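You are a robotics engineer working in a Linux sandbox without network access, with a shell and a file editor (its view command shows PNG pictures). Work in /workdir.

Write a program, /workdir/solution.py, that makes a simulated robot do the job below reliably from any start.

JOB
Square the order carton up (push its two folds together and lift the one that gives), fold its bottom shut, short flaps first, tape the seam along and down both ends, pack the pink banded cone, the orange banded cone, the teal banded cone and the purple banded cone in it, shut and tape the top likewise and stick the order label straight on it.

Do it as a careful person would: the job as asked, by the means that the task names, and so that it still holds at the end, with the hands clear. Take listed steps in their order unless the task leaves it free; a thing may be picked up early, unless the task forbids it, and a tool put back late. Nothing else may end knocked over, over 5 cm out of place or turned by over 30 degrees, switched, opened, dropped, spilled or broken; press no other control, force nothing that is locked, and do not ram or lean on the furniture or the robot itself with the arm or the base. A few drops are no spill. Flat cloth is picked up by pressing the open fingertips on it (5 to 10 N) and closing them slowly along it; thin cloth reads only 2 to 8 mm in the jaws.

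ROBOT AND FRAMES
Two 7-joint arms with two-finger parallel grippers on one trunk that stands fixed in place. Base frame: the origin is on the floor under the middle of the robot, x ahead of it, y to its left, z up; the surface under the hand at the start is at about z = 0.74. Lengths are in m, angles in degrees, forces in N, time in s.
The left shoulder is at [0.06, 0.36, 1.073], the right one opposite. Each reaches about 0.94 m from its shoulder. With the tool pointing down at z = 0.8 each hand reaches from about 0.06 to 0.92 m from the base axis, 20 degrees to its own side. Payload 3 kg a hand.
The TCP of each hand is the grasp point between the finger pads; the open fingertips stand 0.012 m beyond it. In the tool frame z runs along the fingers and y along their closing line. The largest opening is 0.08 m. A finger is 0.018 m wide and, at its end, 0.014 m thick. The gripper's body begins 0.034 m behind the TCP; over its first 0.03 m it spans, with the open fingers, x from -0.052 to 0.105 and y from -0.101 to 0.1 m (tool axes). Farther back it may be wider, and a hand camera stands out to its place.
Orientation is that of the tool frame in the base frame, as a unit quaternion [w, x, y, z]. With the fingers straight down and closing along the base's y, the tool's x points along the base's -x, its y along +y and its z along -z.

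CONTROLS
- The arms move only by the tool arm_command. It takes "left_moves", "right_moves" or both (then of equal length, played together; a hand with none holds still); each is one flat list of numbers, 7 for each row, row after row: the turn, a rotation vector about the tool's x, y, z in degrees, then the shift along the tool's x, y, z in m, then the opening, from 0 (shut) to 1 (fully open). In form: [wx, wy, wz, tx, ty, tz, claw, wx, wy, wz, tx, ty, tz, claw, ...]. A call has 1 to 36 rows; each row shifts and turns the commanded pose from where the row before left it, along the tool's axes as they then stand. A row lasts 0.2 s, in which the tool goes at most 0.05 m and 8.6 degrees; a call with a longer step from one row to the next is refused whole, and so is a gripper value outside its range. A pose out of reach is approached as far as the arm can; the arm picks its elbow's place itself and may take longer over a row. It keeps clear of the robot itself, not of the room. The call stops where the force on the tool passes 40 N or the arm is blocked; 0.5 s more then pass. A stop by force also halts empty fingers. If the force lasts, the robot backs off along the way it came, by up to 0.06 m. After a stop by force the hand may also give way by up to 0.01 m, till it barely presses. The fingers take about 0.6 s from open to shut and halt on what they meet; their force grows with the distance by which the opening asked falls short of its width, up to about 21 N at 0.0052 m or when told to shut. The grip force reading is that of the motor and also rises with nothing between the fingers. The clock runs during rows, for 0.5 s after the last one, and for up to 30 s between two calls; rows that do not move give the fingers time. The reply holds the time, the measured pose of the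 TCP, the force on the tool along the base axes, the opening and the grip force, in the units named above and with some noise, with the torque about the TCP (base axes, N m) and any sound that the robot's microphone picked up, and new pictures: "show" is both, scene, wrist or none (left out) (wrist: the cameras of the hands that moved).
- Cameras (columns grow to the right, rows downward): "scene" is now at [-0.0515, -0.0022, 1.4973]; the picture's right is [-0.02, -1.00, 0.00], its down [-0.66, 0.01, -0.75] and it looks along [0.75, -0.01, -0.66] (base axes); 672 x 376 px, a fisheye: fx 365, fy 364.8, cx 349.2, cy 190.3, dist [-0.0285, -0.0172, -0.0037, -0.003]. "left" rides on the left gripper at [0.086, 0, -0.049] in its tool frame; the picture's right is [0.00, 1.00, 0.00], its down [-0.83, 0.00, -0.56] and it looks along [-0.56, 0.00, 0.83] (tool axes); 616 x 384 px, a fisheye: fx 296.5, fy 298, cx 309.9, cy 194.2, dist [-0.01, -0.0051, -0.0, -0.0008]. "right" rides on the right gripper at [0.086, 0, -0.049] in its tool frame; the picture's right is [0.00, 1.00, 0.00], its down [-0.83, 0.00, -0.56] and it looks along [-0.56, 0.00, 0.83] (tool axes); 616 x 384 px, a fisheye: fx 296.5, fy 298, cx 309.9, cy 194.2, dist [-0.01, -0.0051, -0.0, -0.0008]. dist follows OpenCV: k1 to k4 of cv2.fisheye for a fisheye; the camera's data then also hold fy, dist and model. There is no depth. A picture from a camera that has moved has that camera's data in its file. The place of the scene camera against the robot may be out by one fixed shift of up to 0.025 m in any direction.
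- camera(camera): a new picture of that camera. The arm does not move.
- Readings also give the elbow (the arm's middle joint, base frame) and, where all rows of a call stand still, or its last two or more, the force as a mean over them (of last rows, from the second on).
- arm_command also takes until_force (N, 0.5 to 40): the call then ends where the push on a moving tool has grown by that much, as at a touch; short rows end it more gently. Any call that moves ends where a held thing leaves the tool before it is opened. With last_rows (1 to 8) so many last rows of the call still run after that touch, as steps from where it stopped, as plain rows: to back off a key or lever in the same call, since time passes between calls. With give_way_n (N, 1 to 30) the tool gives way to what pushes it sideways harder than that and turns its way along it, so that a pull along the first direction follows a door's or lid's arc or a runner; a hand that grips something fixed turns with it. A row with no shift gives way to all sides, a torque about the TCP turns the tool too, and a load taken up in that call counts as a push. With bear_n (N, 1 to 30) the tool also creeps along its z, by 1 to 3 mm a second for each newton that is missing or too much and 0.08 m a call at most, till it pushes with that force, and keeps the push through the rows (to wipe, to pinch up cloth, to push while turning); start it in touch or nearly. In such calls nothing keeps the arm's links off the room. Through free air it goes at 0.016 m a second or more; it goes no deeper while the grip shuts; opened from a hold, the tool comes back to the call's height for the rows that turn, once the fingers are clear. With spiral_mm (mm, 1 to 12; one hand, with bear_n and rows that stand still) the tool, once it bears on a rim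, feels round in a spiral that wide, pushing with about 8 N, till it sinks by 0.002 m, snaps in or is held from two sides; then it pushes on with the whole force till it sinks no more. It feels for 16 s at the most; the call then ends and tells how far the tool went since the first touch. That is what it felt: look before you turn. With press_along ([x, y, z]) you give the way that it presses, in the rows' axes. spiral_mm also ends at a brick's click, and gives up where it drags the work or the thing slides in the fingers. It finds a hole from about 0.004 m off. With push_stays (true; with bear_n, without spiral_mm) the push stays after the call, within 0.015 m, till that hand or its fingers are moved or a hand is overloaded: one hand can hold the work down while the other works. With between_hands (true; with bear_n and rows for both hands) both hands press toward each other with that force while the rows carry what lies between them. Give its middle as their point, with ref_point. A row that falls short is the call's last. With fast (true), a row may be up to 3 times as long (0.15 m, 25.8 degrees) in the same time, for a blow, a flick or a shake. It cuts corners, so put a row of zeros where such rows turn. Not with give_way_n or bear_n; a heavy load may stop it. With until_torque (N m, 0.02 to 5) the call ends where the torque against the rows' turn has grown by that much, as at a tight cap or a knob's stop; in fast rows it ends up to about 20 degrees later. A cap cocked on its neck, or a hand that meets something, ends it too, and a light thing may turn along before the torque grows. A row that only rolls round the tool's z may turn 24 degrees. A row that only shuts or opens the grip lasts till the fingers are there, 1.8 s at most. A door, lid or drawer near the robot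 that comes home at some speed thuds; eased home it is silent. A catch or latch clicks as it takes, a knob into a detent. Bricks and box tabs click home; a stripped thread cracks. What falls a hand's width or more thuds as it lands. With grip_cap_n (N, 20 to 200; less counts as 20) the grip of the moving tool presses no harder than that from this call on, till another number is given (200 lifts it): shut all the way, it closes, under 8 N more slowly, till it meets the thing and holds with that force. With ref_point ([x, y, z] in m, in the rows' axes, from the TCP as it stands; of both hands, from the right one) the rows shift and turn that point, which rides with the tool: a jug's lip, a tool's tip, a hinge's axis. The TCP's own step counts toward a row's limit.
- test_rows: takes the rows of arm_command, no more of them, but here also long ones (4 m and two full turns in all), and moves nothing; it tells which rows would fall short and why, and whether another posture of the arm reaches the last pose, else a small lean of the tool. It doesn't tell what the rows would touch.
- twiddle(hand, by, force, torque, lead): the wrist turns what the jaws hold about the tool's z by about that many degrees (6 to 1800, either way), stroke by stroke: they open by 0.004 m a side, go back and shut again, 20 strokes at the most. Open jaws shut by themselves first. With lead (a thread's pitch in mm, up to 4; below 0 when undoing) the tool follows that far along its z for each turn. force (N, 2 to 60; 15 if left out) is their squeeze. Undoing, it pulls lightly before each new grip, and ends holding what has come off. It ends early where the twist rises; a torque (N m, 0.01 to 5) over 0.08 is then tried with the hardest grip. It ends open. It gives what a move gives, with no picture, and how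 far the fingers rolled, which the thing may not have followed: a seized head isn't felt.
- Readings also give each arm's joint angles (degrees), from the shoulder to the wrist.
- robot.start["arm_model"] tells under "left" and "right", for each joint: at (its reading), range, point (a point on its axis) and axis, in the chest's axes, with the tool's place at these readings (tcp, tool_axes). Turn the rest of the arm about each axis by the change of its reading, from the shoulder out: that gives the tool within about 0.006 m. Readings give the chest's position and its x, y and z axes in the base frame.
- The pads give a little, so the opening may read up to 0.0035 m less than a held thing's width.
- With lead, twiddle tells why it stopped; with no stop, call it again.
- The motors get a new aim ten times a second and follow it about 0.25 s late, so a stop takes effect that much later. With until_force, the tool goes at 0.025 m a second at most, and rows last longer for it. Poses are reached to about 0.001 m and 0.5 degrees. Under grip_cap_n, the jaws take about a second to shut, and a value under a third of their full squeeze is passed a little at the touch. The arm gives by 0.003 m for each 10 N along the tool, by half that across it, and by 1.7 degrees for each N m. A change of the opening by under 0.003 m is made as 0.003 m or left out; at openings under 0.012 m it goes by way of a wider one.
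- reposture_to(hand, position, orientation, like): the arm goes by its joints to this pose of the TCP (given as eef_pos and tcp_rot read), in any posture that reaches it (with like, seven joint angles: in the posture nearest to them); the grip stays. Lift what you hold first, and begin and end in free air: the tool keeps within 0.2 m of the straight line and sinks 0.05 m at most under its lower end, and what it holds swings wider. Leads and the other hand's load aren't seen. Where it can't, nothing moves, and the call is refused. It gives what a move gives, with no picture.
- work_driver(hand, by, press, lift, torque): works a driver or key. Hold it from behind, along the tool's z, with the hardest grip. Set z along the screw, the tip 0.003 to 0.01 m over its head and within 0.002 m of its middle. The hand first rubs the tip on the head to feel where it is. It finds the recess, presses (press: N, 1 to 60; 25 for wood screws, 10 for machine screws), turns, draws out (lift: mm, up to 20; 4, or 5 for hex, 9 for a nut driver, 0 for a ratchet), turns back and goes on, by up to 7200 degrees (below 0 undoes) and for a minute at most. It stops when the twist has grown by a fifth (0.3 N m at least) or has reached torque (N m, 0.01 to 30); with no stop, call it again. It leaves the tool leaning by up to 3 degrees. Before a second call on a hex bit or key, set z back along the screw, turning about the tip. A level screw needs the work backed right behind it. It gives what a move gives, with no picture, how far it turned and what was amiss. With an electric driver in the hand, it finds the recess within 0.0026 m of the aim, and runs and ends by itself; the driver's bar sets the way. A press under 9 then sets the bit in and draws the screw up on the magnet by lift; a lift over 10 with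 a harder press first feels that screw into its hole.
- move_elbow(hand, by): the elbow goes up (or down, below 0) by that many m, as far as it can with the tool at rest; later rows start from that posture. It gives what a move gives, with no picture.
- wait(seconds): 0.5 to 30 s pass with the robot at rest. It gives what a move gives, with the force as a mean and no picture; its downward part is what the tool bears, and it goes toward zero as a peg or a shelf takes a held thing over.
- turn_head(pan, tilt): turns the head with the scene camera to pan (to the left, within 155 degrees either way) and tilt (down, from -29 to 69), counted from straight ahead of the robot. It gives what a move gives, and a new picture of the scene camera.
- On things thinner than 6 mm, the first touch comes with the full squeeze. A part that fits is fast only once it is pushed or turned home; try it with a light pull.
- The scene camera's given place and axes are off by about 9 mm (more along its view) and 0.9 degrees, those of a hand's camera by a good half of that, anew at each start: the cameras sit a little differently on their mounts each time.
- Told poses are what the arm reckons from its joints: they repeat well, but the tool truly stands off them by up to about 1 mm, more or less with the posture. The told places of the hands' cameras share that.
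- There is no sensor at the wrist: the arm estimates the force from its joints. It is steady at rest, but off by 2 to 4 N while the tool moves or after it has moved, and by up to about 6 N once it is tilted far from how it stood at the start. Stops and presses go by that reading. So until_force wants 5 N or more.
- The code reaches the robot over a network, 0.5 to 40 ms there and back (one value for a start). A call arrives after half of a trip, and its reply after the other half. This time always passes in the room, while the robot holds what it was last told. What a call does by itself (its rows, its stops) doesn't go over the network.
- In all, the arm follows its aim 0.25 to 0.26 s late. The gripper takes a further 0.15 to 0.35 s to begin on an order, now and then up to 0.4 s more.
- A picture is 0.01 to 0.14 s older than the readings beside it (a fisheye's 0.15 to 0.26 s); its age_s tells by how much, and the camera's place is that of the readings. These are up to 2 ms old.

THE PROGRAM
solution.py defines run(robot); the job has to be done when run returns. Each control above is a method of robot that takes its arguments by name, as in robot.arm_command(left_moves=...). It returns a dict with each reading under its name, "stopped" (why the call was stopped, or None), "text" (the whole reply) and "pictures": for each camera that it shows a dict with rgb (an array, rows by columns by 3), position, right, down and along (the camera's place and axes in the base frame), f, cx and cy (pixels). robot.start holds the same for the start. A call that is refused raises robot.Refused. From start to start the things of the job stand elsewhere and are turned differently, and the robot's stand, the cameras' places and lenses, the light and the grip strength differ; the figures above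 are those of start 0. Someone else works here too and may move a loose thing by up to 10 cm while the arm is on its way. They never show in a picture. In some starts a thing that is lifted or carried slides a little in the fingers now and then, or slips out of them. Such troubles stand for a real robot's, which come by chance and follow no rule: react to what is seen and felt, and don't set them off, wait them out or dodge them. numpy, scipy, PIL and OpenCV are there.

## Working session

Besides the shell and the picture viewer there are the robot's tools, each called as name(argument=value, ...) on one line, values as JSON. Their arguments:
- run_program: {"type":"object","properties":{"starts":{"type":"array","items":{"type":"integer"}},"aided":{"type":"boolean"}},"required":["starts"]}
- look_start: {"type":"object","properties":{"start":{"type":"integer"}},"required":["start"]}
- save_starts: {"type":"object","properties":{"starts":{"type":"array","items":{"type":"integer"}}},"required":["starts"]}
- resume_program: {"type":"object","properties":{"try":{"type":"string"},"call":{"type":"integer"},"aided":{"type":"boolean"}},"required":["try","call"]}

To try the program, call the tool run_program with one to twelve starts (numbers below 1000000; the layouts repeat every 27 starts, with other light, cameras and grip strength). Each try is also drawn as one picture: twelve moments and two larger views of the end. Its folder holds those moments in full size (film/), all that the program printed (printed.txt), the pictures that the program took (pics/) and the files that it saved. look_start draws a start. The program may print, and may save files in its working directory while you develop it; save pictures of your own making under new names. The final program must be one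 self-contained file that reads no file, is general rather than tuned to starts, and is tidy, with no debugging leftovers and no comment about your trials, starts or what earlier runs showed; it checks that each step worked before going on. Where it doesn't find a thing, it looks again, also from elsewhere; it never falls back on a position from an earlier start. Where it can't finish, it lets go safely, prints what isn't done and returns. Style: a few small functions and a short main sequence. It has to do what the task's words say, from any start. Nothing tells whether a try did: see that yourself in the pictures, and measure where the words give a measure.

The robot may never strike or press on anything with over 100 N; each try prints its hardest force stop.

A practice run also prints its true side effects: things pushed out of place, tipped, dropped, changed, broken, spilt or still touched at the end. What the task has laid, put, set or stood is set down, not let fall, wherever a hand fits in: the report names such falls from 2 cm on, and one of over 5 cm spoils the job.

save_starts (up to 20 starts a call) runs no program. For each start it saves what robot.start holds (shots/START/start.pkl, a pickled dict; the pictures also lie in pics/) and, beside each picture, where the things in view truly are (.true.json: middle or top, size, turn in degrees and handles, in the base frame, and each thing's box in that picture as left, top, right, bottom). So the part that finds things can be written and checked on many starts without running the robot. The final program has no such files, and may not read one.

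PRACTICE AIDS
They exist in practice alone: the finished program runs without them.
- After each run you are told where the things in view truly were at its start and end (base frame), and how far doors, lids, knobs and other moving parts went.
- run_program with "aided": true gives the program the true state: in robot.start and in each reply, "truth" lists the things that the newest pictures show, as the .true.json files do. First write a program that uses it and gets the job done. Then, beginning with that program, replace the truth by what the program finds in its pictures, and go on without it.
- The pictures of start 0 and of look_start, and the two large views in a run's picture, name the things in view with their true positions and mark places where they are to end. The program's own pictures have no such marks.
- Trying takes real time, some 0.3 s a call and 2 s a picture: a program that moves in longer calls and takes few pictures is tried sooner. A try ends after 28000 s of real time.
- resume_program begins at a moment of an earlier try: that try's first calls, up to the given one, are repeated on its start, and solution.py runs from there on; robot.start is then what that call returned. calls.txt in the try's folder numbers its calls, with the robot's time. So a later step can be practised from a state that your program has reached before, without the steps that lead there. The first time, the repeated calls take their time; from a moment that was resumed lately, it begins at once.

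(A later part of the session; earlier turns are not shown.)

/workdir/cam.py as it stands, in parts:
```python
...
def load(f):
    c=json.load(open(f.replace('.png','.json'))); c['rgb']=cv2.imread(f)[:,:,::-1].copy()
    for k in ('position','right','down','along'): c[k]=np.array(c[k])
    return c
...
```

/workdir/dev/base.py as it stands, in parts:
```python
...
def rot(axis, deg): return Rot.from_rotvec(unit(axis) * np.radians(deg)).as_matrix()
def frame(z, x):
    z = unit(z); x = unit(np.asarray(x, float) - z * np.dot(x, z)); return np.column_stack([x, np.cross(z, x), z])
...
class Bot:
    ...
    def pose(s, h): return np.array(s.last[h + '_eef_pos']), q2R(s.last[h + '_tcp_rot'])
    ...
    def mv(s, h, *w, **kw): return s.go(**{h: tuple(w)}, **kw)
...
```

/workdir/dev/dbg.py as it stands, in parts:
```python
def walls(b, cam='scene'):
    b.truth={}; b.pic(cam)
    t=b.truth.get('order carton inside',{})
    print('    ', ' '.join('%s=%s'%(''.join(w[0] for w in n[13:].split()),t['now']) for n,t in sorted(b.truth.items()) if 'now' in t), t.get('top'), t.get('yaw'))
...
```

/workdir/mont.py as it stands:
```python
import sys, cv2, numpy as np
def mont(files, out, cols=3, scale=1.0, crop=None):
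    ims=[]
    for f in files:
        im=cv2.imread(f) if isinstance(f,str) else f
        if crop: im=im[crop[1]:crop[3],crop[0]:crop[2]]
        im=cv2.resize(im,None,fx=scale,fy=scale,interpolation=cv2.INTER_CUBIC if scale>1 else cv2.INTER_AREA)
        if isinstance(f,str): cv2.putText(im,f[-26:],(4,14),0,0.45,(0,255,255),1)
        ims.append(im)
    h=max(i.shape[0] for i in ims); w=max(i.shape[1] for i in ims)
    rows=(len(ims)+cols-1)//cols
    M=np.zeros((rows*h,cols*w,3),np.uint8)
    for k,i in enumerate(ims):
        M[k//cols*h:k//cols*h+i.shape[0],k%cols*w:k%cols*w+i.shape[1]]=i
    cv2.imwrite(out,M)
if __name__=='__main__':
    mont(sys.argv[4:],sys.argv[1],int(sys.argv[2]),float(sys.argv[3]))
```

View /workdir/v/a.png

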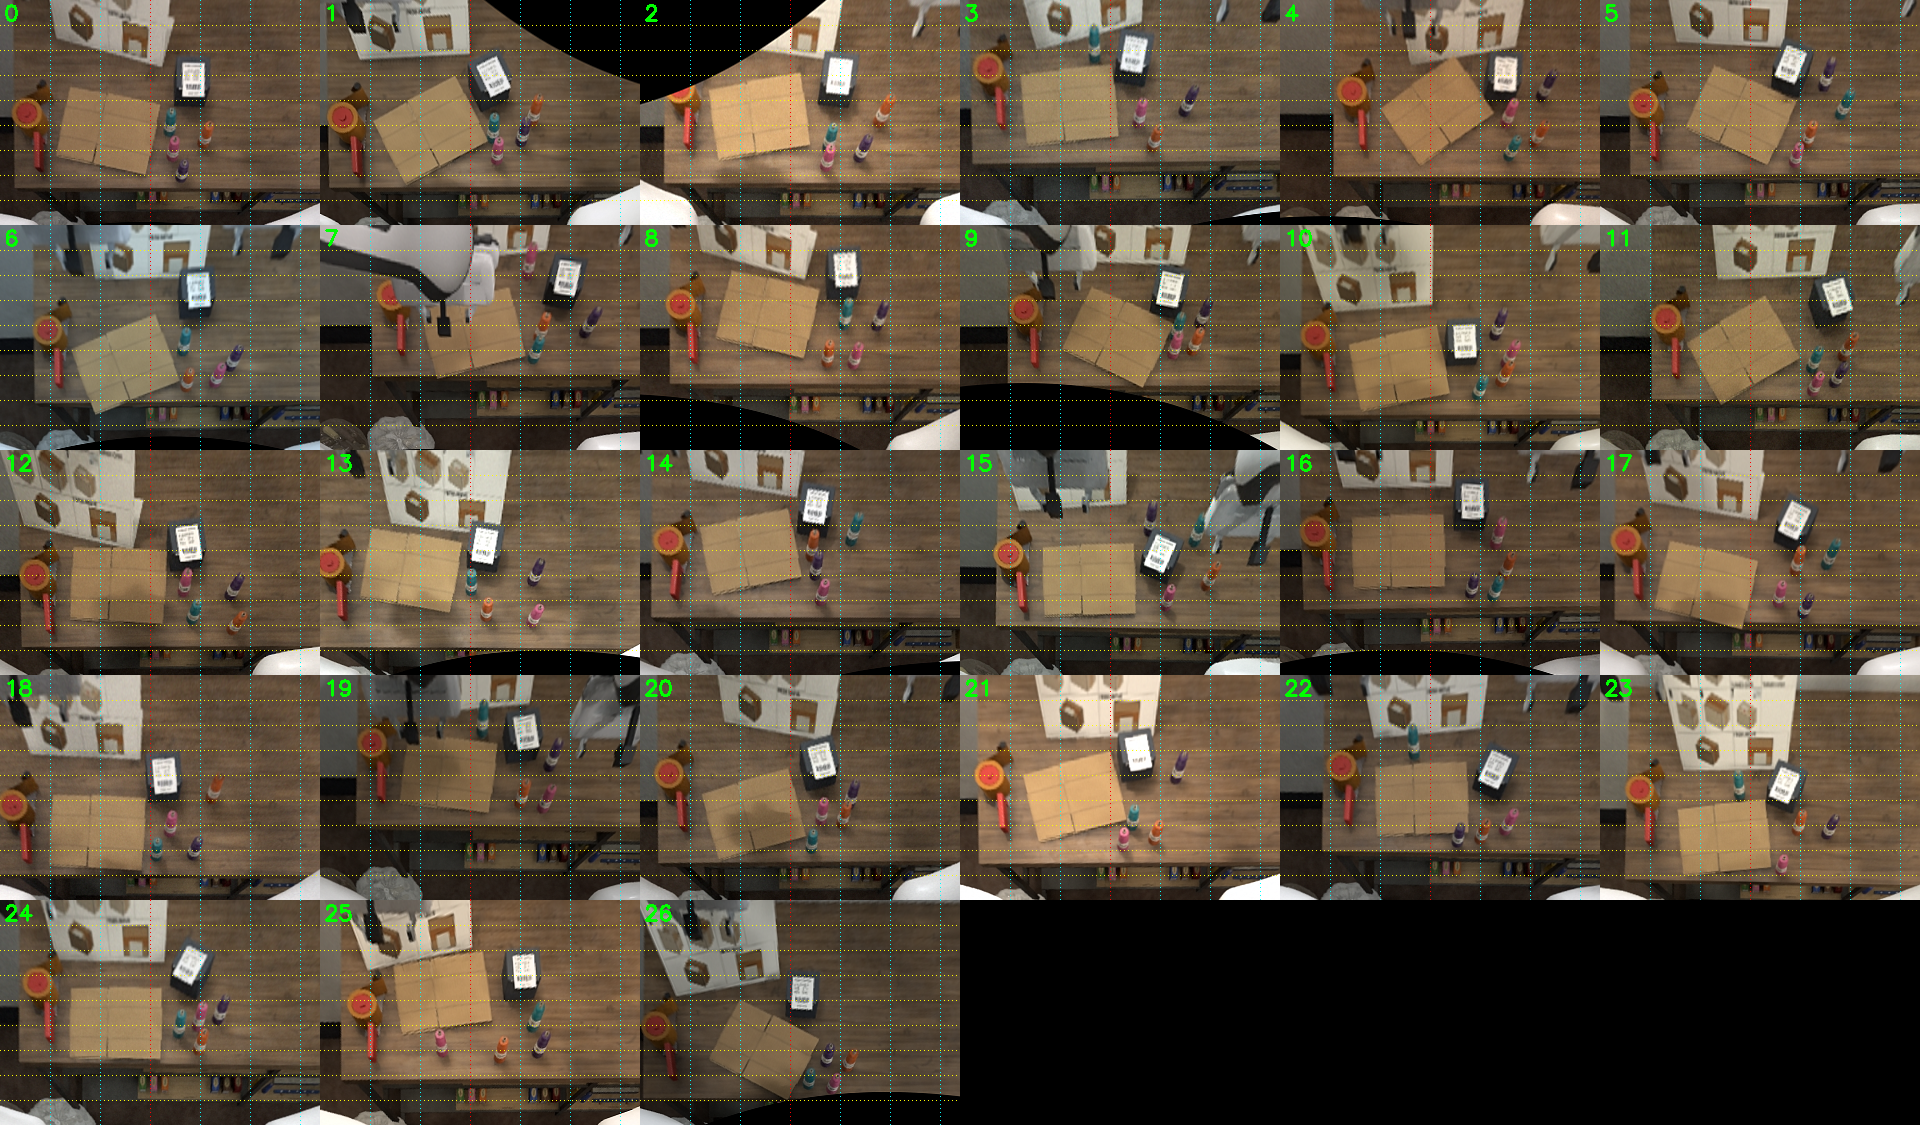

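```bash
cd /workdir && ls && cat dev/base.py && cat dev/dbg.py && cat dev/e2.py && cat mk.sh && cat cam.py
```

```text
__pycache__
cam.py
dev
last.sh
mk.sh
mont.py
pics
runs
shots
solution.py
start0
tab.py
truth0.pkl
v
import numpy as np, cv2, json, pickle, time
from scipy.spatial.transform import Rotation as Rot
np.set_printoptions(precision=4, suppress=True, linewidth=200)
A = lambda *a: np.array(a, float)
X, Y, Z = np.eye(3)
def unit(v):
    v = np.asarray(v, float); return v / np.linalg.norm(v)
def rot(axis, deg): return Rot.from_rotvec(unit(axis) * np.radians(deg)).as_matrix()
def frame(z, x):
    z = unit(z); x = unit(np.asarray(x, float) - z * np.dot(x, z)); return np.column_stack([x, np.cross(z, x), z])
DOWN = frame(-Z, -X)
def q2R(q): return Rot.from_quat([q[1], q[2], q[3], q[0]]).as_matrix()
def R2q(R):
    q = Rot.from_matrix(R).as_quat(); return [float(q[3]), float(q[0]), float(q[1]), float(q[2])]
CAMP = A(0.086, 0, -0.049)
CAMR = np.column_stack([A(0, 1, 0), unit(A(-0.8268, 0, -0.5625)), unit(A(-0.5625, 0, 0.8268))])
def look_pose(eye, target, down):
    a = unit(np.asarray(target) - eye); d = unit(np.asarray(down, float) - a * np.dot(down, a)); r = np.cross(d, a)
    R = np.column_stack([r, d, a]) @ CAMR.T
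    return np.asarray(eye) - R @ CAMP, R
class Bot:
    def __init__(s, robot):
        s.r = robot; s.last = robot.start; s.claw = {h: min(1, robot.start[h + '_opening'] / 0.08) for h in ('left', 'right')}
        s.truth = {}; s.n = 0; s.take(robot.start)
    def take(s, rep):
        if 'left_eef_pos' in rep: s.last = rep
        for t in rep.get('truth') or []:
            if isinstance(t, dict): s.truth[t['name']] = t
        return rep
    def pose(s, h): return np.array(s.last[h + '_eef_pos']), q2R(s.last[h + '_tcp_rot'])
    def force(s, h): return np.array(s.last[h + '_force'])
    def rows(s, h, path):
        p, R = s.pose(h); out = []
        for (q, Q, c) in path:
            out.append(list(np.degrees(Rot.from_matrix(R.T @ Q).as_rotvec())) + list(R.T @ (q - p)) + [c]); p, R = q, Q
        return out
    def interp(s, hands, step=0.045, turn=8):
        """hands: {h: [(p,R[,claw]), ...]} of equal length"""
        cur = {h: (*s.pose(h), s.claw[h]) for h in hands}; out = {h: [] for h in hands}
        for k in range(len(next(iter(hands.values())))):
            n = 1; tg = {}
            for h in hands:
                w = hands[h][k]; p, R, c = cur[h]
                q = p if w[0] is None else np.asarray(w[0], float); Q = R if len(w) < 2 or w[1] is None else w[1]; cc = w[2] if len(w) > 2 else c
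                rv = Rot.from_matrix(R.T @ Q).as_rotvec(); tg[h] = (q, Q, cc, rv)
                n = max(n, int(np.ceil(np.linalg.norm(q - p) / step - 1e-6)), int(np.ceil(np.degrees(np.linalg.norm(rv)) / turn - 1e-6)))
            for h in hands:
                p, R, c = cur[h]; q, Q, cc, rv = tg[h]
                for i in range(1, n + 1): out[h].append((p + (q - p) * i / n, R @ Rot.from_rotvec(rv * i / n).as_matrix(), cc))
                cur[h] = (q, Q, cc)
        return out
    def go(s, step=0.045, turn=8, show=None, left=None, right=None, **kw):
        hands = {h: w for h, w in (('left', left), ('right', right)) if w is not None}
        hands = {h: (w if isinstance(w, list) else [w]) for h, w in hands.items()}
        paths = s.interp(hands, step, turn); n = len(next(iter(paths.values())))
        for i in range(0, n, 36):
            a = {h + '_moves': [float(v) for r in s.rows(h, paths[h][i:i + 36]) for v in r] for h in hands}
            if show and i + 36 >= n: a['show'] = show
            rep = s.take(s.r.arm_command(**a, **kw))
            for h in hands: s.claw[h] = paths[h][min(n, i + 36) - 1][2]
            if rep['stopped']: break
        for h in hands:
            p, R = s.pose(h); q, Q, _ = paths[h][-1]
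            print(f"[{rep['clock']:.1f}] {h[0]} p{p} e{np.round((p-q)*1000,1)} a{np.degrees(np.linalg.norm(Rot.from_matrix(R.T@Q).as_rotvec())):.1f} F{s.force(h)} o{rep[h+'_opening']} g{rep[h+'_finger_force']} q{rep[h+'_joint angles']}", (rep['stopped'] or '')[:110], [l for l in rep['text'].split('\n') if 'sound' in l or 'heard' in l] or '')
        return rep
    def mv(s, h, *w, **kw): return s.go(**{h: tuple(w)}, **kw)
    def pic(s, c, name=None):
        rep = s.take(s.r.camera(camera=c)); p = rep['pictures'][c]
        if name: pickle.dump(p, open(name + '.pkl', 'wb'))
        return p
    def tr(s, key=''):
        for n, t in s.truth.items():
            if key in n: print('   T', {k: v for k, v in t.items() if k not in ('box', 'moves', 'shut_open')})
def walls(b, cam='scene'):
    b.truth={}; b.pic(cam)
    t=b.truth.get('order carton inside',{})
    print('    ', ' '.join('%s=%s'%(''.join(w[0] for w in n[13:].split()),t['now']) for n,t in sorted(b.truth.items()) if 'now' in t), t.get('top'), t.get('yaw'))
def carton(b):
    t=b.truth['order carton inside']; u=rot(Z,t['yaw'])@X; w=np.cross(Z,u)
    c=np.array(t['top'])+w*0.055; c[2]=0.742
    return c,u,w
def run(robot):
    b = Bot(robot)
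    u=rot(Z,-89)@X
    RL=frame(-Z,-u); RR=frame(-Z,u)
    print(robot.start['text'])
    b.mv('right',None,None); b.mv('right',None,None)
    walls(b)
    p0=b.pose('right')[0]; a0=np.radians(13.2)
    def at(a): a=np.radians(a); return p0+.15*(u*(np.cos(a)-np.cos(a0))+Z*(np.sin(a)-np.sin(a0)))
    for a in (20,30,45):
        b.mv('right',at(a),RR,step=.005); r=robot.wait(seconds=.5); print(r['right_force'],r['left_force'])
        walls(b)
    b.mv('right',at(45)+u*.02,RR,step=.005); walls(b)
    b.mv('right',at(45),RR,step=.005); walls(b)
    b.mv('left',b.pose('left')[0]-u*.01)
    b.mv('left',b.pose('left')[0]+Z*.2-u*.02); walls(b)
    for a in (60,75,90,105,120):
        b.mv('right',at(a)-Z*.005,RR,step=.005); r=robot.wait(seconds=.5); print(r['right_force'],r['left_force'])
        walls(b)
    b.mv('right',b.pose('right')[0]+u*.1,RR,step=.01); walls(b)
    robot.wait(seconds=10); walls(b)
#!/bin/bash
cat "$@" > /workdir/solution.py
python3 -m py_compile /workdir/solution.py
import json, numpy as np, cv2
np.set_printoptions(precision=4, suppress=True, linewidth=200)
def load(f):
    c=json.load(open(f.replace('.png','.json'))); c['rgb']=cv2.imread(f)[:,:,::-1].copy()
    for k in ('position','right','down','along'): c[k]=np.array(c[k])
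    return c
def rays(c,uv):
    uv=np.asarray(uv,float).reshape(-1,2)
    x=(uv[:,0]-c['cx'])/c['f']; y=(uv[:,1]-c['cy'])/c['fy']; rd=np.hypot(x,y)+1e-12; th=rd.copy(); k=c['dist']
    for _ in range(8): th=rd/(1+k[0]*th**2+k[1]*th**4+k[2]*th**6+k[3]*th**8)
    s=np.sin(th)/rd
    return np.outer(x*s,c['right'])+np.outer(y*s,c['down'])+np.outer(np.cos(th),c['along'])
def proj(c,P):
    d=np.asarray(P,float)-c['position']; x=d@c['right']; y=d@c['down']; z=d@c['along']; r=np.hypot(x,y)+1e-12; th=np.arctan2(r,z); k=c['dist']
    td=th*(1+k[0]*th**2+k[1]*th**4+k[2]*th**6+k[3]*th**8)
    return np.stack([c['cx']+c['f']*td*x/r,c['cy']+c['fy']*td*y/r],-1)
def ortho(c,o,eu,ev,nu,nv,res):
    u,v=np.meshgrid(np.arange(nu)*res,np.arange(nv)*res)
    P=np.asarray(o)+u[...,None]*np.asarray(eu)+v[...,None]*np.asarray(ev)
    uv=proj(c,P).astype(np.float32)
    return cv2.remap(c['rgb'],uv[...,0],uv[...,1],cv2.INTER_CUBIC)
def grid(im,res,u0,v0,su=1,sv=1,step=0.01):
    im=im.copy()
    for ax,(a0,s,n) in enumerate(((u0,su,im.shape[1]),(v0,sv,im.shape[0]))):
        lo,hi=sorted((a0,a0+s*n*res))
        for k in range(int(np.ceil(lo/step)),int(hi/step)+1):
            i=int(round((k*step-a0)*s/res))
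            if i<0 or i>=n: continue
            if ax==0: im[:,i]=im[:,i]*0.7+np.array([0,255,255])*0.3; cv2.putText(im,'%d'%round(k*step*1000),(i+1,10),0,0.35,(255,255,0),1)
            else: im[i]=im[i]*0.7+np.array([0,255,255])*0.3; cv2.putText(im,'%d'%round(k*step*1000),(0,i-1),0,0.35,(255,255,0),1)
    return im
```

View /workdir/start0/pics/000_scene.png

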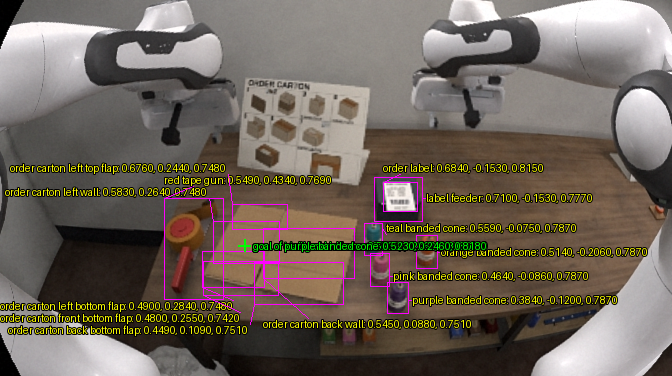

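```bash
cd /workdir && python3 -c "
import pickle
t=pickle.load(open('truth0.pkl','rb'))
for n,v in t[16].items(): print({k:x for k,x in v.items() if k!='box'})
"; ls v runs; cat runs/007_start16/calls.txt | head -40; cat dev/e3.py
```

```text
{'name': 'pink banded cone', 'centre': [0.682, -0.276, 0.787], 'size': [0.046, 0.044, 0.095], 'yaw': -107.0, 'tilt': 0, 'foot_top_z': [0.74, 0.835]}
{'name': 'order carton inside', 'top': [0.6, 0.175, 0.818], 'size': [0.198, 0.138], 'yaw': -90.0}
{'name': 'orange banded cone', 'centre': [0.563, -0.308, 0.787], 'size': [0.046, 0.044, 0.095], 'yaw': 139.0, 'tilt': 0, 'foot_top_z': [0.74, 0.835]}
{'name': 'teal banded cone', 'centre': [0.482, -0.264, 0.787], 'size': [0.046, 0.044, 0.095], 'yaw': 120.0, 'tilt': 0, 'foot_top_z': [0.74, 0.835]}
{'name': 'purple banded cone', 'centre': [0.495, -0.177, 0.787], 'size': [0.046, 0.044, 0.095], 'yaw': -10.0, 'tilt': 0, 'foot_top_z': [0.74, 0.835]}
{'name': 'order label', 'centre': [0.765, -0.175, 0.815], 'size': [0.076, 0.114, 0.0], 'yaw': -90.0, 'tilt': 0, 'foot_top_z': [0.814, 0.816]}
{'name': 'order carton left wall', 'centre': [0.655, 0.205, 0.748], 'moves': 'turns', 'axis': [-1.0, 0.0, 0.0], 'pivot': [0.655, 0.13, 0.749], 'now': 2.0, 'shut_open': [90.0, 0.0]}
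{'name': 'order carton left bottom flap', 'centre': [0.56, 0.205, 0.748], 'handles': [[0.53, 0.181, 0.749]], 'moves': 'turns', 'axis': [0.0, -1.0, 0.03], 'pivot': [0.598, 0.205, 0.748], 'now': 0.0, 'shut_open': [90.0, 0.0]}
{'name': 'order carton front bottom flap', 'centre': [0.556, 0.175, 0.742], 'handles': [[0.526, 0.209, 0.742]], 'moves': 'turns', 'axis': [0.0, 1.0, 0.0], 'pivot': [0.594, 0.175, 0.742], 'now': 0.0, 'shut_open': [90.0, 0.0]}
{'name': 'order carton back wall', 'centre': [0.655, 0.025, 0.751], 'moves': 'turns', 'axis': [-1.0, 0.0, 0.0], 'pivot': [0.655, -0.08, 0.749], 'now': 178.0, 'shut_open': [90.0, 0.0]}
{'name': 'order carton back bottom flap', 'centre': [0.556, 0.025, 0.751], 'handles': [[0.526, -0.009, 0.751]], 'moves': 'turns', 'axis': [0.0, -1.0, 0.0], 'pivot': [0.594, 0.025, 0.751], 'now': 0.0, 'shut_open': [90.0, 0.0]}
{'name': 'order carton left top flap', 'centre': [0.75, 0.205, 0.748], 'handles': [[0.78, 0.205, 0.748]], 'moves': 'turns', 'axis': [0.0, 1.0, -0.03], 'pivot': [0.712, 0.205, 0.748], 'now': 0.0, 'shut_open': [90.0, 0.0]}
{'name': 'order carton front top flap', 'centre': [0.754, 0.175, 0.742], 'handles': [[0.784, 0.175, 0.742]], 'moves': 'turns', 'axis': [0.0, -1.0, 0.0], 'pivot': [0.716, 0.175, 0.742], 'now': 0.0, 'shut_open': [90.0, 0.0]}
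{'name': 'order carton right wall', 'centre': [0.655, -0.005, 0.744], 'moves': 'turns', 'axis': [-1.0, 0.0, 0.0], 'pivot': [0.655, 0.07, 0.743], 'now': 2.0, 'shut_open': [90.0, 0.0]}
{'name': 'order carton right bottom flap', 'centre': [0.56, -0.005, 0.744], 'handles': [[0.53, 0.019, 0.744]], 'moves': 'turns', 'axis': [0.0, 1.0, -0.03], 'pivot': [0.598, -0.005, 0.744], 'now': -0.0, 'shut_open': [90.0, 0.0]}
{'name': 'order carton back top flap', 'centre': [0.754, 0.025, 0.751], 'handles': [[0.784, 0.025, 0.751]], 'moves': 'turns', 'axis': [0.0, 1.0, 0.0], 'pivot': [0.716, 0.025, 0.751], 'now': 0.0, 'shut_open': [90.0, 0.0]}
runs:
003_start0
004_start0
005_start16
006_start16
007_start16
008_start16
009_start16
010_start16

v:
a.png
b.png
1 1.2 s turn_head
2 4.2 s arm_command
3 5.2 s arm_command
4 6.6 s arm_command
5 8.5 s arm_command
6 9.6 s arm_command
7 9.6 s camera
8 12.0 s arm_command
9 14.1 s arm_command
10 15.6 s arm_command
11 16.3 s arm_command
12 17.6 s arm_command
13 18.4 s arm_command
14 19.5 s arm_command
15 21.2 s arm_command
16 21.3 s camera
17 22.0 s arm_command
18 22.0 s camera
19 23.0 s arm_command
20 23.0 s camera
21 24.1 s arm_command
22 24.1 s camera
23 25.7 s arm_command
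24 25.7 s camera
25 27.2 s arm_command
26 27.3 s camera
ROLLER=A(-.182,-.033,0)
def gp(c,lean):
    R=rot(Y,lean)@frame(-Y,Z); return c-R@ROLLER,R
def st(b):
    r=b.r.wait(seconds=.5); print('     F',r['left_force'],'T',r['left_torque'],r['left_opening'])
def run(robot):
    b = Bot(robot); b.claw['left']=0
    p,R=look_pose(A(.63,-.09,.885),A(.63,.1,.79),Y+Z)
    b.mv('right',A(p[0],p[1]-.05,1.0),R)
    c=A(.58,.11,.7525+.013)
    b.mv('left',*gp(c+Z*.01,15),step=.03); st(b)
    b.mv('right',p,R,show='wrist')
    b.mv('left',*gp(c-Z*.01,15),until_force=6); st(b)
    p0,R0=b.pose('left'); c=p0+R0@ROLLER; print(c)
    b.mv('left',*gp(c-Z*.002,15)); st(b); b.pic('right')
    for d in (.01,.03,.06):
        b.mv('left',b.pose('left')[0]+X*(.01 if d<.02 else .03),None,step=.005); st(b); b.pic('right')
    b.mv('left',b.pose('left')[0]+X*.02+Z*.02,None,step=.005); st(b); b.pic('right'); b.tr('inside'); b.tr('tape')
    p0,R0=b.pose('left'); c=p0+R0@ROLLER
    for l in (0,-20,-35):
        b.mv('left',*gp(c,l),step=.01); st(b); b.pic('right')
    b.mv('left',b.pose('left')[0]+X*.02+Z*.02,None,step=.005); st(b); b.pic('right');b.pic('scene'); b.tr('inside'); b.tr('tape')
```

```bash
cd /workdir && cat > dev/e4.py <<'EOF'
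def run(robot):
    b = Bot(robot)
    u=rot(Z,-89)@X
    RL=frame(-Z,-u); RR=frame(-Z,u)
    b.mv('right',None,None); b.mv('right',None,None)
    walls(b)
    p0=b.pose('right')[0]; a0=np.radians(13.2)
    def at(a): a=np.radians(a); return p0+.15*(u*(np.cos(a)-np.cos(a0))+Z*(np.sin(a)-np.sin(a0)))
    for a in (20,35,50):
        b.mv('right',at(a),RR,step=.005)
    walls(b)
    for a in (55,60,65,70,75,80):
        extra=max(0,.052-.057/np.tan(np.radians(a))-.0105)
        b.mv('right',at(a)+u*extra-Z*.004*(a-50)/30,RR,step=.005); r=robot.wait(seconds=.5); print(r['right_force'],r['left_force'])
        walls(b)
    b.mv('right',at(50)+u*.02,RR,step=.005); walls(b)
    b.mv('right',b.pose('right')[0]+u*.05,RR,step=.01); walls(b)
    robot.wait(seconds=10); walls(b)
EOF
./mk.sh dev/base.py dev/dbg.py dev/e4.py
```

```text
(no output)
```

resume_program(try="007_start16", call=25, aided=true)

```text
start 16: the program ran to its end; ended at 62 s after 31 calls; force stops 0; side effects: none; picture: runs/011_start16/film.png
truly, at the start (base frame, m): pink banded cone middle [0.682, -0.276, 0.787], turned -107.0 degrees; order carton inside top [0.6, 0.175, 0.818], turned -90.0 degrees; orange banded cone middle [0.563, -0.308, 0.787], turned 139.0 degrees; teal banded cone middle [0.482, -0.264, 0.787], turned 120.0 degrees; purple banded cone middle [0.495, -0.177, 0.787], turned -10.0 degrees; order label middle [0.765, -0.175, 0.815], turned -90.0 degrees; order carton left wall middle [0.655, 0.205, 0.748], turned to 2.0 degrees (shut 90.0, open 0.0); order carton left bottom flap middle [0.56, 0.205, 0.748], turned to 0.0 degrees (shut 90.0, open 0.0); order carton front bottom flap middle [0.556, 0.175, 0.742], turned to 0.0 degrees (shut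 90.0, open 0.0); order carton back wall middle [0.655, 0.025, 0.751], turned to 178.0 degrees (shut 90.0, open 0.0); order carton back bottom flap middle [0.556, 0.025, 0.751], turned to 0.0 degrees (shut 90.0, open 0.0); order carton left top flap middle [0.75, 0.205, 0.748], turned to 0.0 degrees (shut 90.0, open 0.0); order carton front top flap middle [0.754, 0.175, 0.742], turned to 0.0 degrees (shut 90.0, open 0.0); order carton right wall middle [0.655, -0.005, 0.744], turned to 2.0 degrees (shut 90.0, open 0.0); order carton right bottom flap middle [0.56, -0.005, 0.744], turned to -0.0 degrees (shut 90.0, open 0.0); order carton back top flap middle [0.754, 0.025, 0.751], turned to 0.0 degrees (shut 90.0, open 0.0)
truly, at the end (base frame, m): order carton middle [0.599, 0.152, 0.742], turned -87.0 degrees; pink banded cone middle [0.682, -0.276, 0.787], turned -107.0 degrees; order carton inside top [0.544, 0.149, 0.818], turned -87.0 degrees; orange banded cone middle [0.563, -0.308, 0.787], turned 139.0 degrees; teal banded cone middle [0.482, -0.264, 0.787], turned 120.0 degrees; purple banded cone middle [0.495, -0.177, 0.787], turned -10.0 degrees; order label middle [0.765, -0.175, 0.815], turned -90.0 degrees; order carton left wall middle [0.596, 0.197, 0.789], turned to 35.4 degrees (shut 90.0, open 0.0); order carton right wall middle [0.608, -0.015, 0.786], turned to 35.4 degrees (shut 90.0, open 0.0); order carton left top flap middle [0.691, 0.202, 0.789], turned to 0.0 degrees (shut 90.0, open 0.0); order carton left bottom flap middle [0.501, 0.191, 0.789], turned to 0.0 degrees (shut 90.0, open 0.0); order carton back wall middle [0.606, 0.03, 0.833], turned to 144.6 degrees (shut 90.0, open 0.0); red tape gun middle [0.654, 0.384, 0.769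], turned 2.0 degrees; order carton right bottom flap middle [0.513, -0.021, 0.786], turned to -0.0 degrees (shut 90.0, open 0.0); order carton front top flap middle [0.697, 0.157, 0.742], turned to 0.2 degrees (shut 90.0, open 0.0); order carton right top flap middle [0.703, -0.01, 0.786], turned to -0.0 degrees (shut 90.0, open 0.0)
truly, parts that move: order carton left wall turns from 90 (shut) to 0 (open) degrees: 2 at the start, 2 to 92.7 on the way, 35.4 at the end; order carton left bottom flap turns from 90 (shut) to 0 (open) degrees: 0 at the start, 0 to 0 on the way, 0 at the end; order carton front bottom flap turns from 90 (shut) to 0 (open) degrees: 0 at the start, 0 to 0.1 on the way, 0.1 at the end; order carton back wall turns from 90 (shut) to 0 (open) degrees: 178 at the start, 87.3 to 178 on the way, 144.6 at the end; order carton back bottom flap turns from 90 (shut) to 0 (open) degrees: 0 at the start, 0 to 0 on the way, 0 at the end; order carton left top flap turns from 90 (shut) to 0 (open) degrees: 0 at the start, 0 to 0 on the way, 0 at the end; order carton front top flap turns from 90 (shut) to 0 (open) degrees: 0 at the start, 0 to 0.2 on the way, 0.2 at the end; order carton right wall turns from 90 (shut) to 0 (open) degrees: 2 at the start, 2 to 92.7 on the way, 35.4 at the end
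-62.6]  
[32.2] r p[ 0.6036 -0.0627  0.8369] e[0.5 2.5 3.9] a0.5 F[  0.5 -18.9   9. ] o0.08 g0.0 q[26.0, 31.1, 2.7, 112.1, -2.2, 36.3, -60.9]  
[34.1] r p[ 0.6027 -0.0395  0.8612] e[ 0.1 -0.7 -0.7] a0.3 F[  0.2 -21.4  12.4] o0.08 g0.0 q[27.4, 30.0, 3.3, 109.4, -2.3, 40.5, -58.9]  
     btf=0.0 bw=127.2 ftf=0.0 lbf=0.0 ltf=0.0 lw=52.8 rbf=0.0 rtf=0.0 rw=52.8 None None
[35.3] r p[ 0.6027 -0.0317  0.8685] e[ 0.2 -1.7 -0.7] a0.2 F[ -0.8 -21.8   8.5] o0.08 g0.2 q[28.0, 29.8, 3.3, 108.4, -2.5, 41.8, -58.1]  
[-1.0, -22.1, 8.9] [-2.3, 23.9, 3.4]
     bbf=0.0 btf=0.0 bw=122.6 lbf=0.0 ltf=0.0 lw=57.4 rbf=0.0 rtf=0.0 rw=57.4 None None
[37.3] r p[ 0.602  -0.0253  0.8739] e[-0.4  0.7 -1.6] a0.5 F[  0.3 -20.8   5.6] o0.08 g0.0 q[28.6, 29.7, 3.4, 107.6, -2.6, 42.8, -57.1]  
[-0.2, -20.9, 5.8] [-2.0, 25.1, 9.2]
     bbf=0.0 btf=0.0 bw=118.6 lbf=0.0 ltf=0.0 lw=61.4 rbf=0.0 rtf=0.0 rw=61.4 None None
[39.3] r p[ 0.6021 -0.0203  0.8796] e[-0.2  0.4 -1.3] a0.4 F[  2.1 -19.3   2.2] o0.08 g0.2 q[28.7, 29.5, 3.6, 107.0, -2.5, 43.5, -56.9]  
[2.1, -19.2, 2.6] [-2.7, 23.7, 13.7]
     bbf=0.0 btf=0.0 bw=114.0 lbf=0.0 ltf=0.0 lw=66.0 rbf=0.0 rtf=0.0 rw=66.0 None None
[41.2] r p[ 0.6023 -0.014   0.8849] e[ 0.1  0.4 -0.3] a0.4 F[  1.1 -17.2   1.2] o0.08 g0.0 q[29.2, 29.6, 3.6, 105.7, -2.8, 44.9, -56.3]  
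[0.9, -16.9, 1.0] [-2.8, 24.5, 18.0]
     bbf=0.0 btf=0.0 bw=108.7 lbf=0.0 ltf=0.0 lw=71.4 rbf=0.0 rtf=0.0 rw=71.3 None None
[43.2] r p[ 0.602  -0.0075  0.8889] e[-0.1 -0.1  0.4] a0.4 F[  2.5 -18.1   2.2] o0.08 g0.0 q[29.5, 29.7, 3.8, 105.1, -2.7, 45.3, -55.9]  
[2.7, -17.6, 2.2] [-3.1, 23.6, 19.9]
     bbf=0.0 btf=0.0 bw=103.5 lbf=0.0 ltf=0.0 lw=76.5 rbf=0.0 rtf=0.0 rw=76.5 None None
[45.2] r p[0.5992 0.005  0.8903] e[-2.8  4.9 -0.4] a0.9 F[-0.7 -7.5  0.5] o0.08 g0.1 q[30.2, 30.3, 4.3, 103.6, -3.0, 46.6, -55.8]  
[-0.3, -7.1, 1.8] [-0.5, 7.9, 5.5]
     bbf=0.0 btf=0.0 bw=94.5 lbf=0.0 ltf=0.0 lw=85.6 rbf=-0.0 rtf=0.0 rw=85.6 None None
[49.6] r p[ 0.6031 -0.0551  0.8613] e[ 0.1  3.7 -0.6] a1.2 F[ 0.6  0.6 -0.1] o0.08 g0.0 q[25.3, 29.0, 4.0, 111.0, -2.2, 40.1, -61.5]  
     bbf=0.0 bw=127.0 ftf=0.1 lbf=0.0 ltf=0.0 lw=53.0 rbf=-0.0 rtf=-0.0 rw=53.0 None None
[51.1] r p[ 0.6038 -0.1046  0.8616] e[-0.2  0.5  0.3] a0.6 F[-1.4  1.2  0.3] o0.08 g0.0 q[21.7, 25.8, 3.4, 116.7, -1.9, 37.2, -64.9]  
     bw=144.6 ftf=0.2 lbf=0.0 ltf=0.0 lw=35.4 rbf=-0.0 rtf=-0.0 rw=35.4 [0.544, 0.149, 0.818] -87.0
     bw=144.6 ftf=0.2 lbf=0.0 ltf=0.0 lw=35.4 rbf=-0.0 rtf=-0.0 rw=35.4 [0.544, 0.149, 0.818] -87.0
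```

```bash
cd /workdir && cat runs/011_start16/calls.txt | tail -32 | tr '\n' ';'; ls runs/011_start16/pics | tr '\n' ' '; python3 mont.py v/a.png 2 1 $(ls runs/011_start16/pics/*scene.png | tail -5 | head -4)
```

```text
25 27.2 s arm_command;26 28.0 s arm_command;27 28.7 s arm_command;28 28.7 s camera;29 30.1 s arm_command;30 32.2 s arm_command;31 34.1 s arm_command;32 34.2 s camera;33 35.3 s arm_command;34 36.3 s wait;35 36.3 s camera;36 37.3 s arm_command;37 38.3 s wait;38 38.3 s camera;39 39.3 s arm_command;40 40.3 s wait;41 40.3 s camera;42 41.2 s arm_command;43 42.3 s wait;44 42.3 s camera;45 43.2 s arm_command;46 44.2 s wait;47 44.3 s camera;48 45.2 s arm_command;49 46.2 s wait;50 46.2 s camera;51 49.6 s arm_command;52 49.6 s camera;53 51.1 s arm_command;54 51.1 s camera;55 61.7 s wait;56 61.7 s camera;036_scene.json 036_scene.png 041_scene.json 041_scene.png 044_scene.json 044_scene.png 047_scene.json 047_scene.png 050_scene.json 050_scene.png 053_scene.json 053_scene.png 056_scene.json 056_scene.png 059_scene.json 059_scene.png 061_scene.json 061_scene.png 063_scene.json 063_scene.png 066_scene.json 066_scene.png 
```

View /workdir/v/a.png

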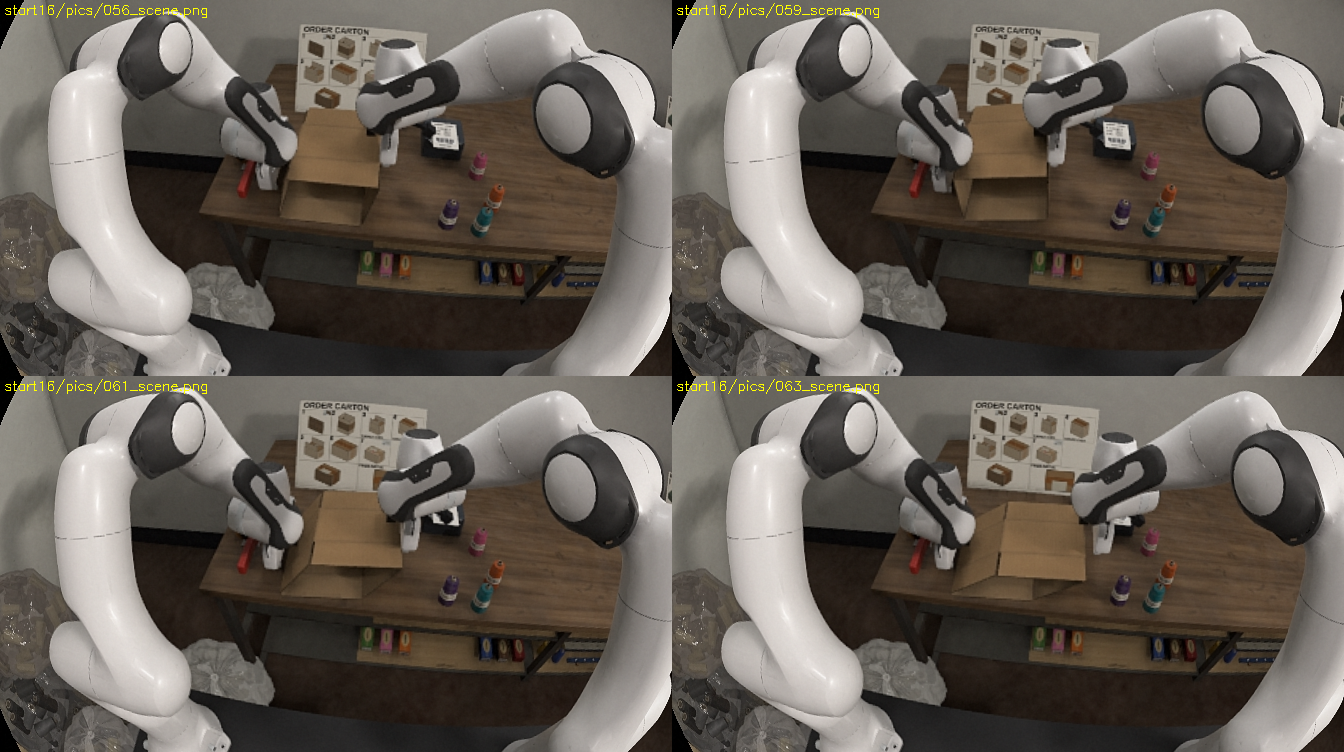

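```bash
cd /workdir && cat > dev/e4.py <<'EOF'
def run(robot):
    b = Bot(robot)
    u=rot(Z,-89)@X
    p0=b.pose('right')[0]
    for i in range(4):
        r=robot.wait(seconds=15); print(r['right_force'],r['left_force']); walls(b)
    for i in range(1,6):
        b.mv('right',p0+u*.015*i-Z*.001*i*i,None,step=.005); r=robot.wait(seconds=.5); print(r['right_force'],r['left_force']); walls(b)
    b.mv('right',b.pose('right')[0]+u*.05,None,step=.01); walls(b)
EOF
./mk.sh dev/base.py dev/dbg.py dev/e4.py; sed -i 's/ q{rep\[h+._joint angles.\]}"/"/' dev/base.py; ./mk.sh dev/base.py dev/dbg.py dev/e4.py; grep -n "print(f" dev/base.py
```

```text
64:            print(f"[{rep['clock']:.1f}] {h[0]} p{p} e{np.round((p-q)*1000,1)} a{np.degrees(np.linalg.norm(Rot.from_matrix(R.T@Q).as_rotvec())):.1f} F{s.force(h)} o{rep[h+'_opening']} g{rep[h+'_finger_force']}", (rep['stopped'] or '')[:110], [l for l in rep['text'].split('\n') if 'sound' in l or 'heard' in l] or '')
```

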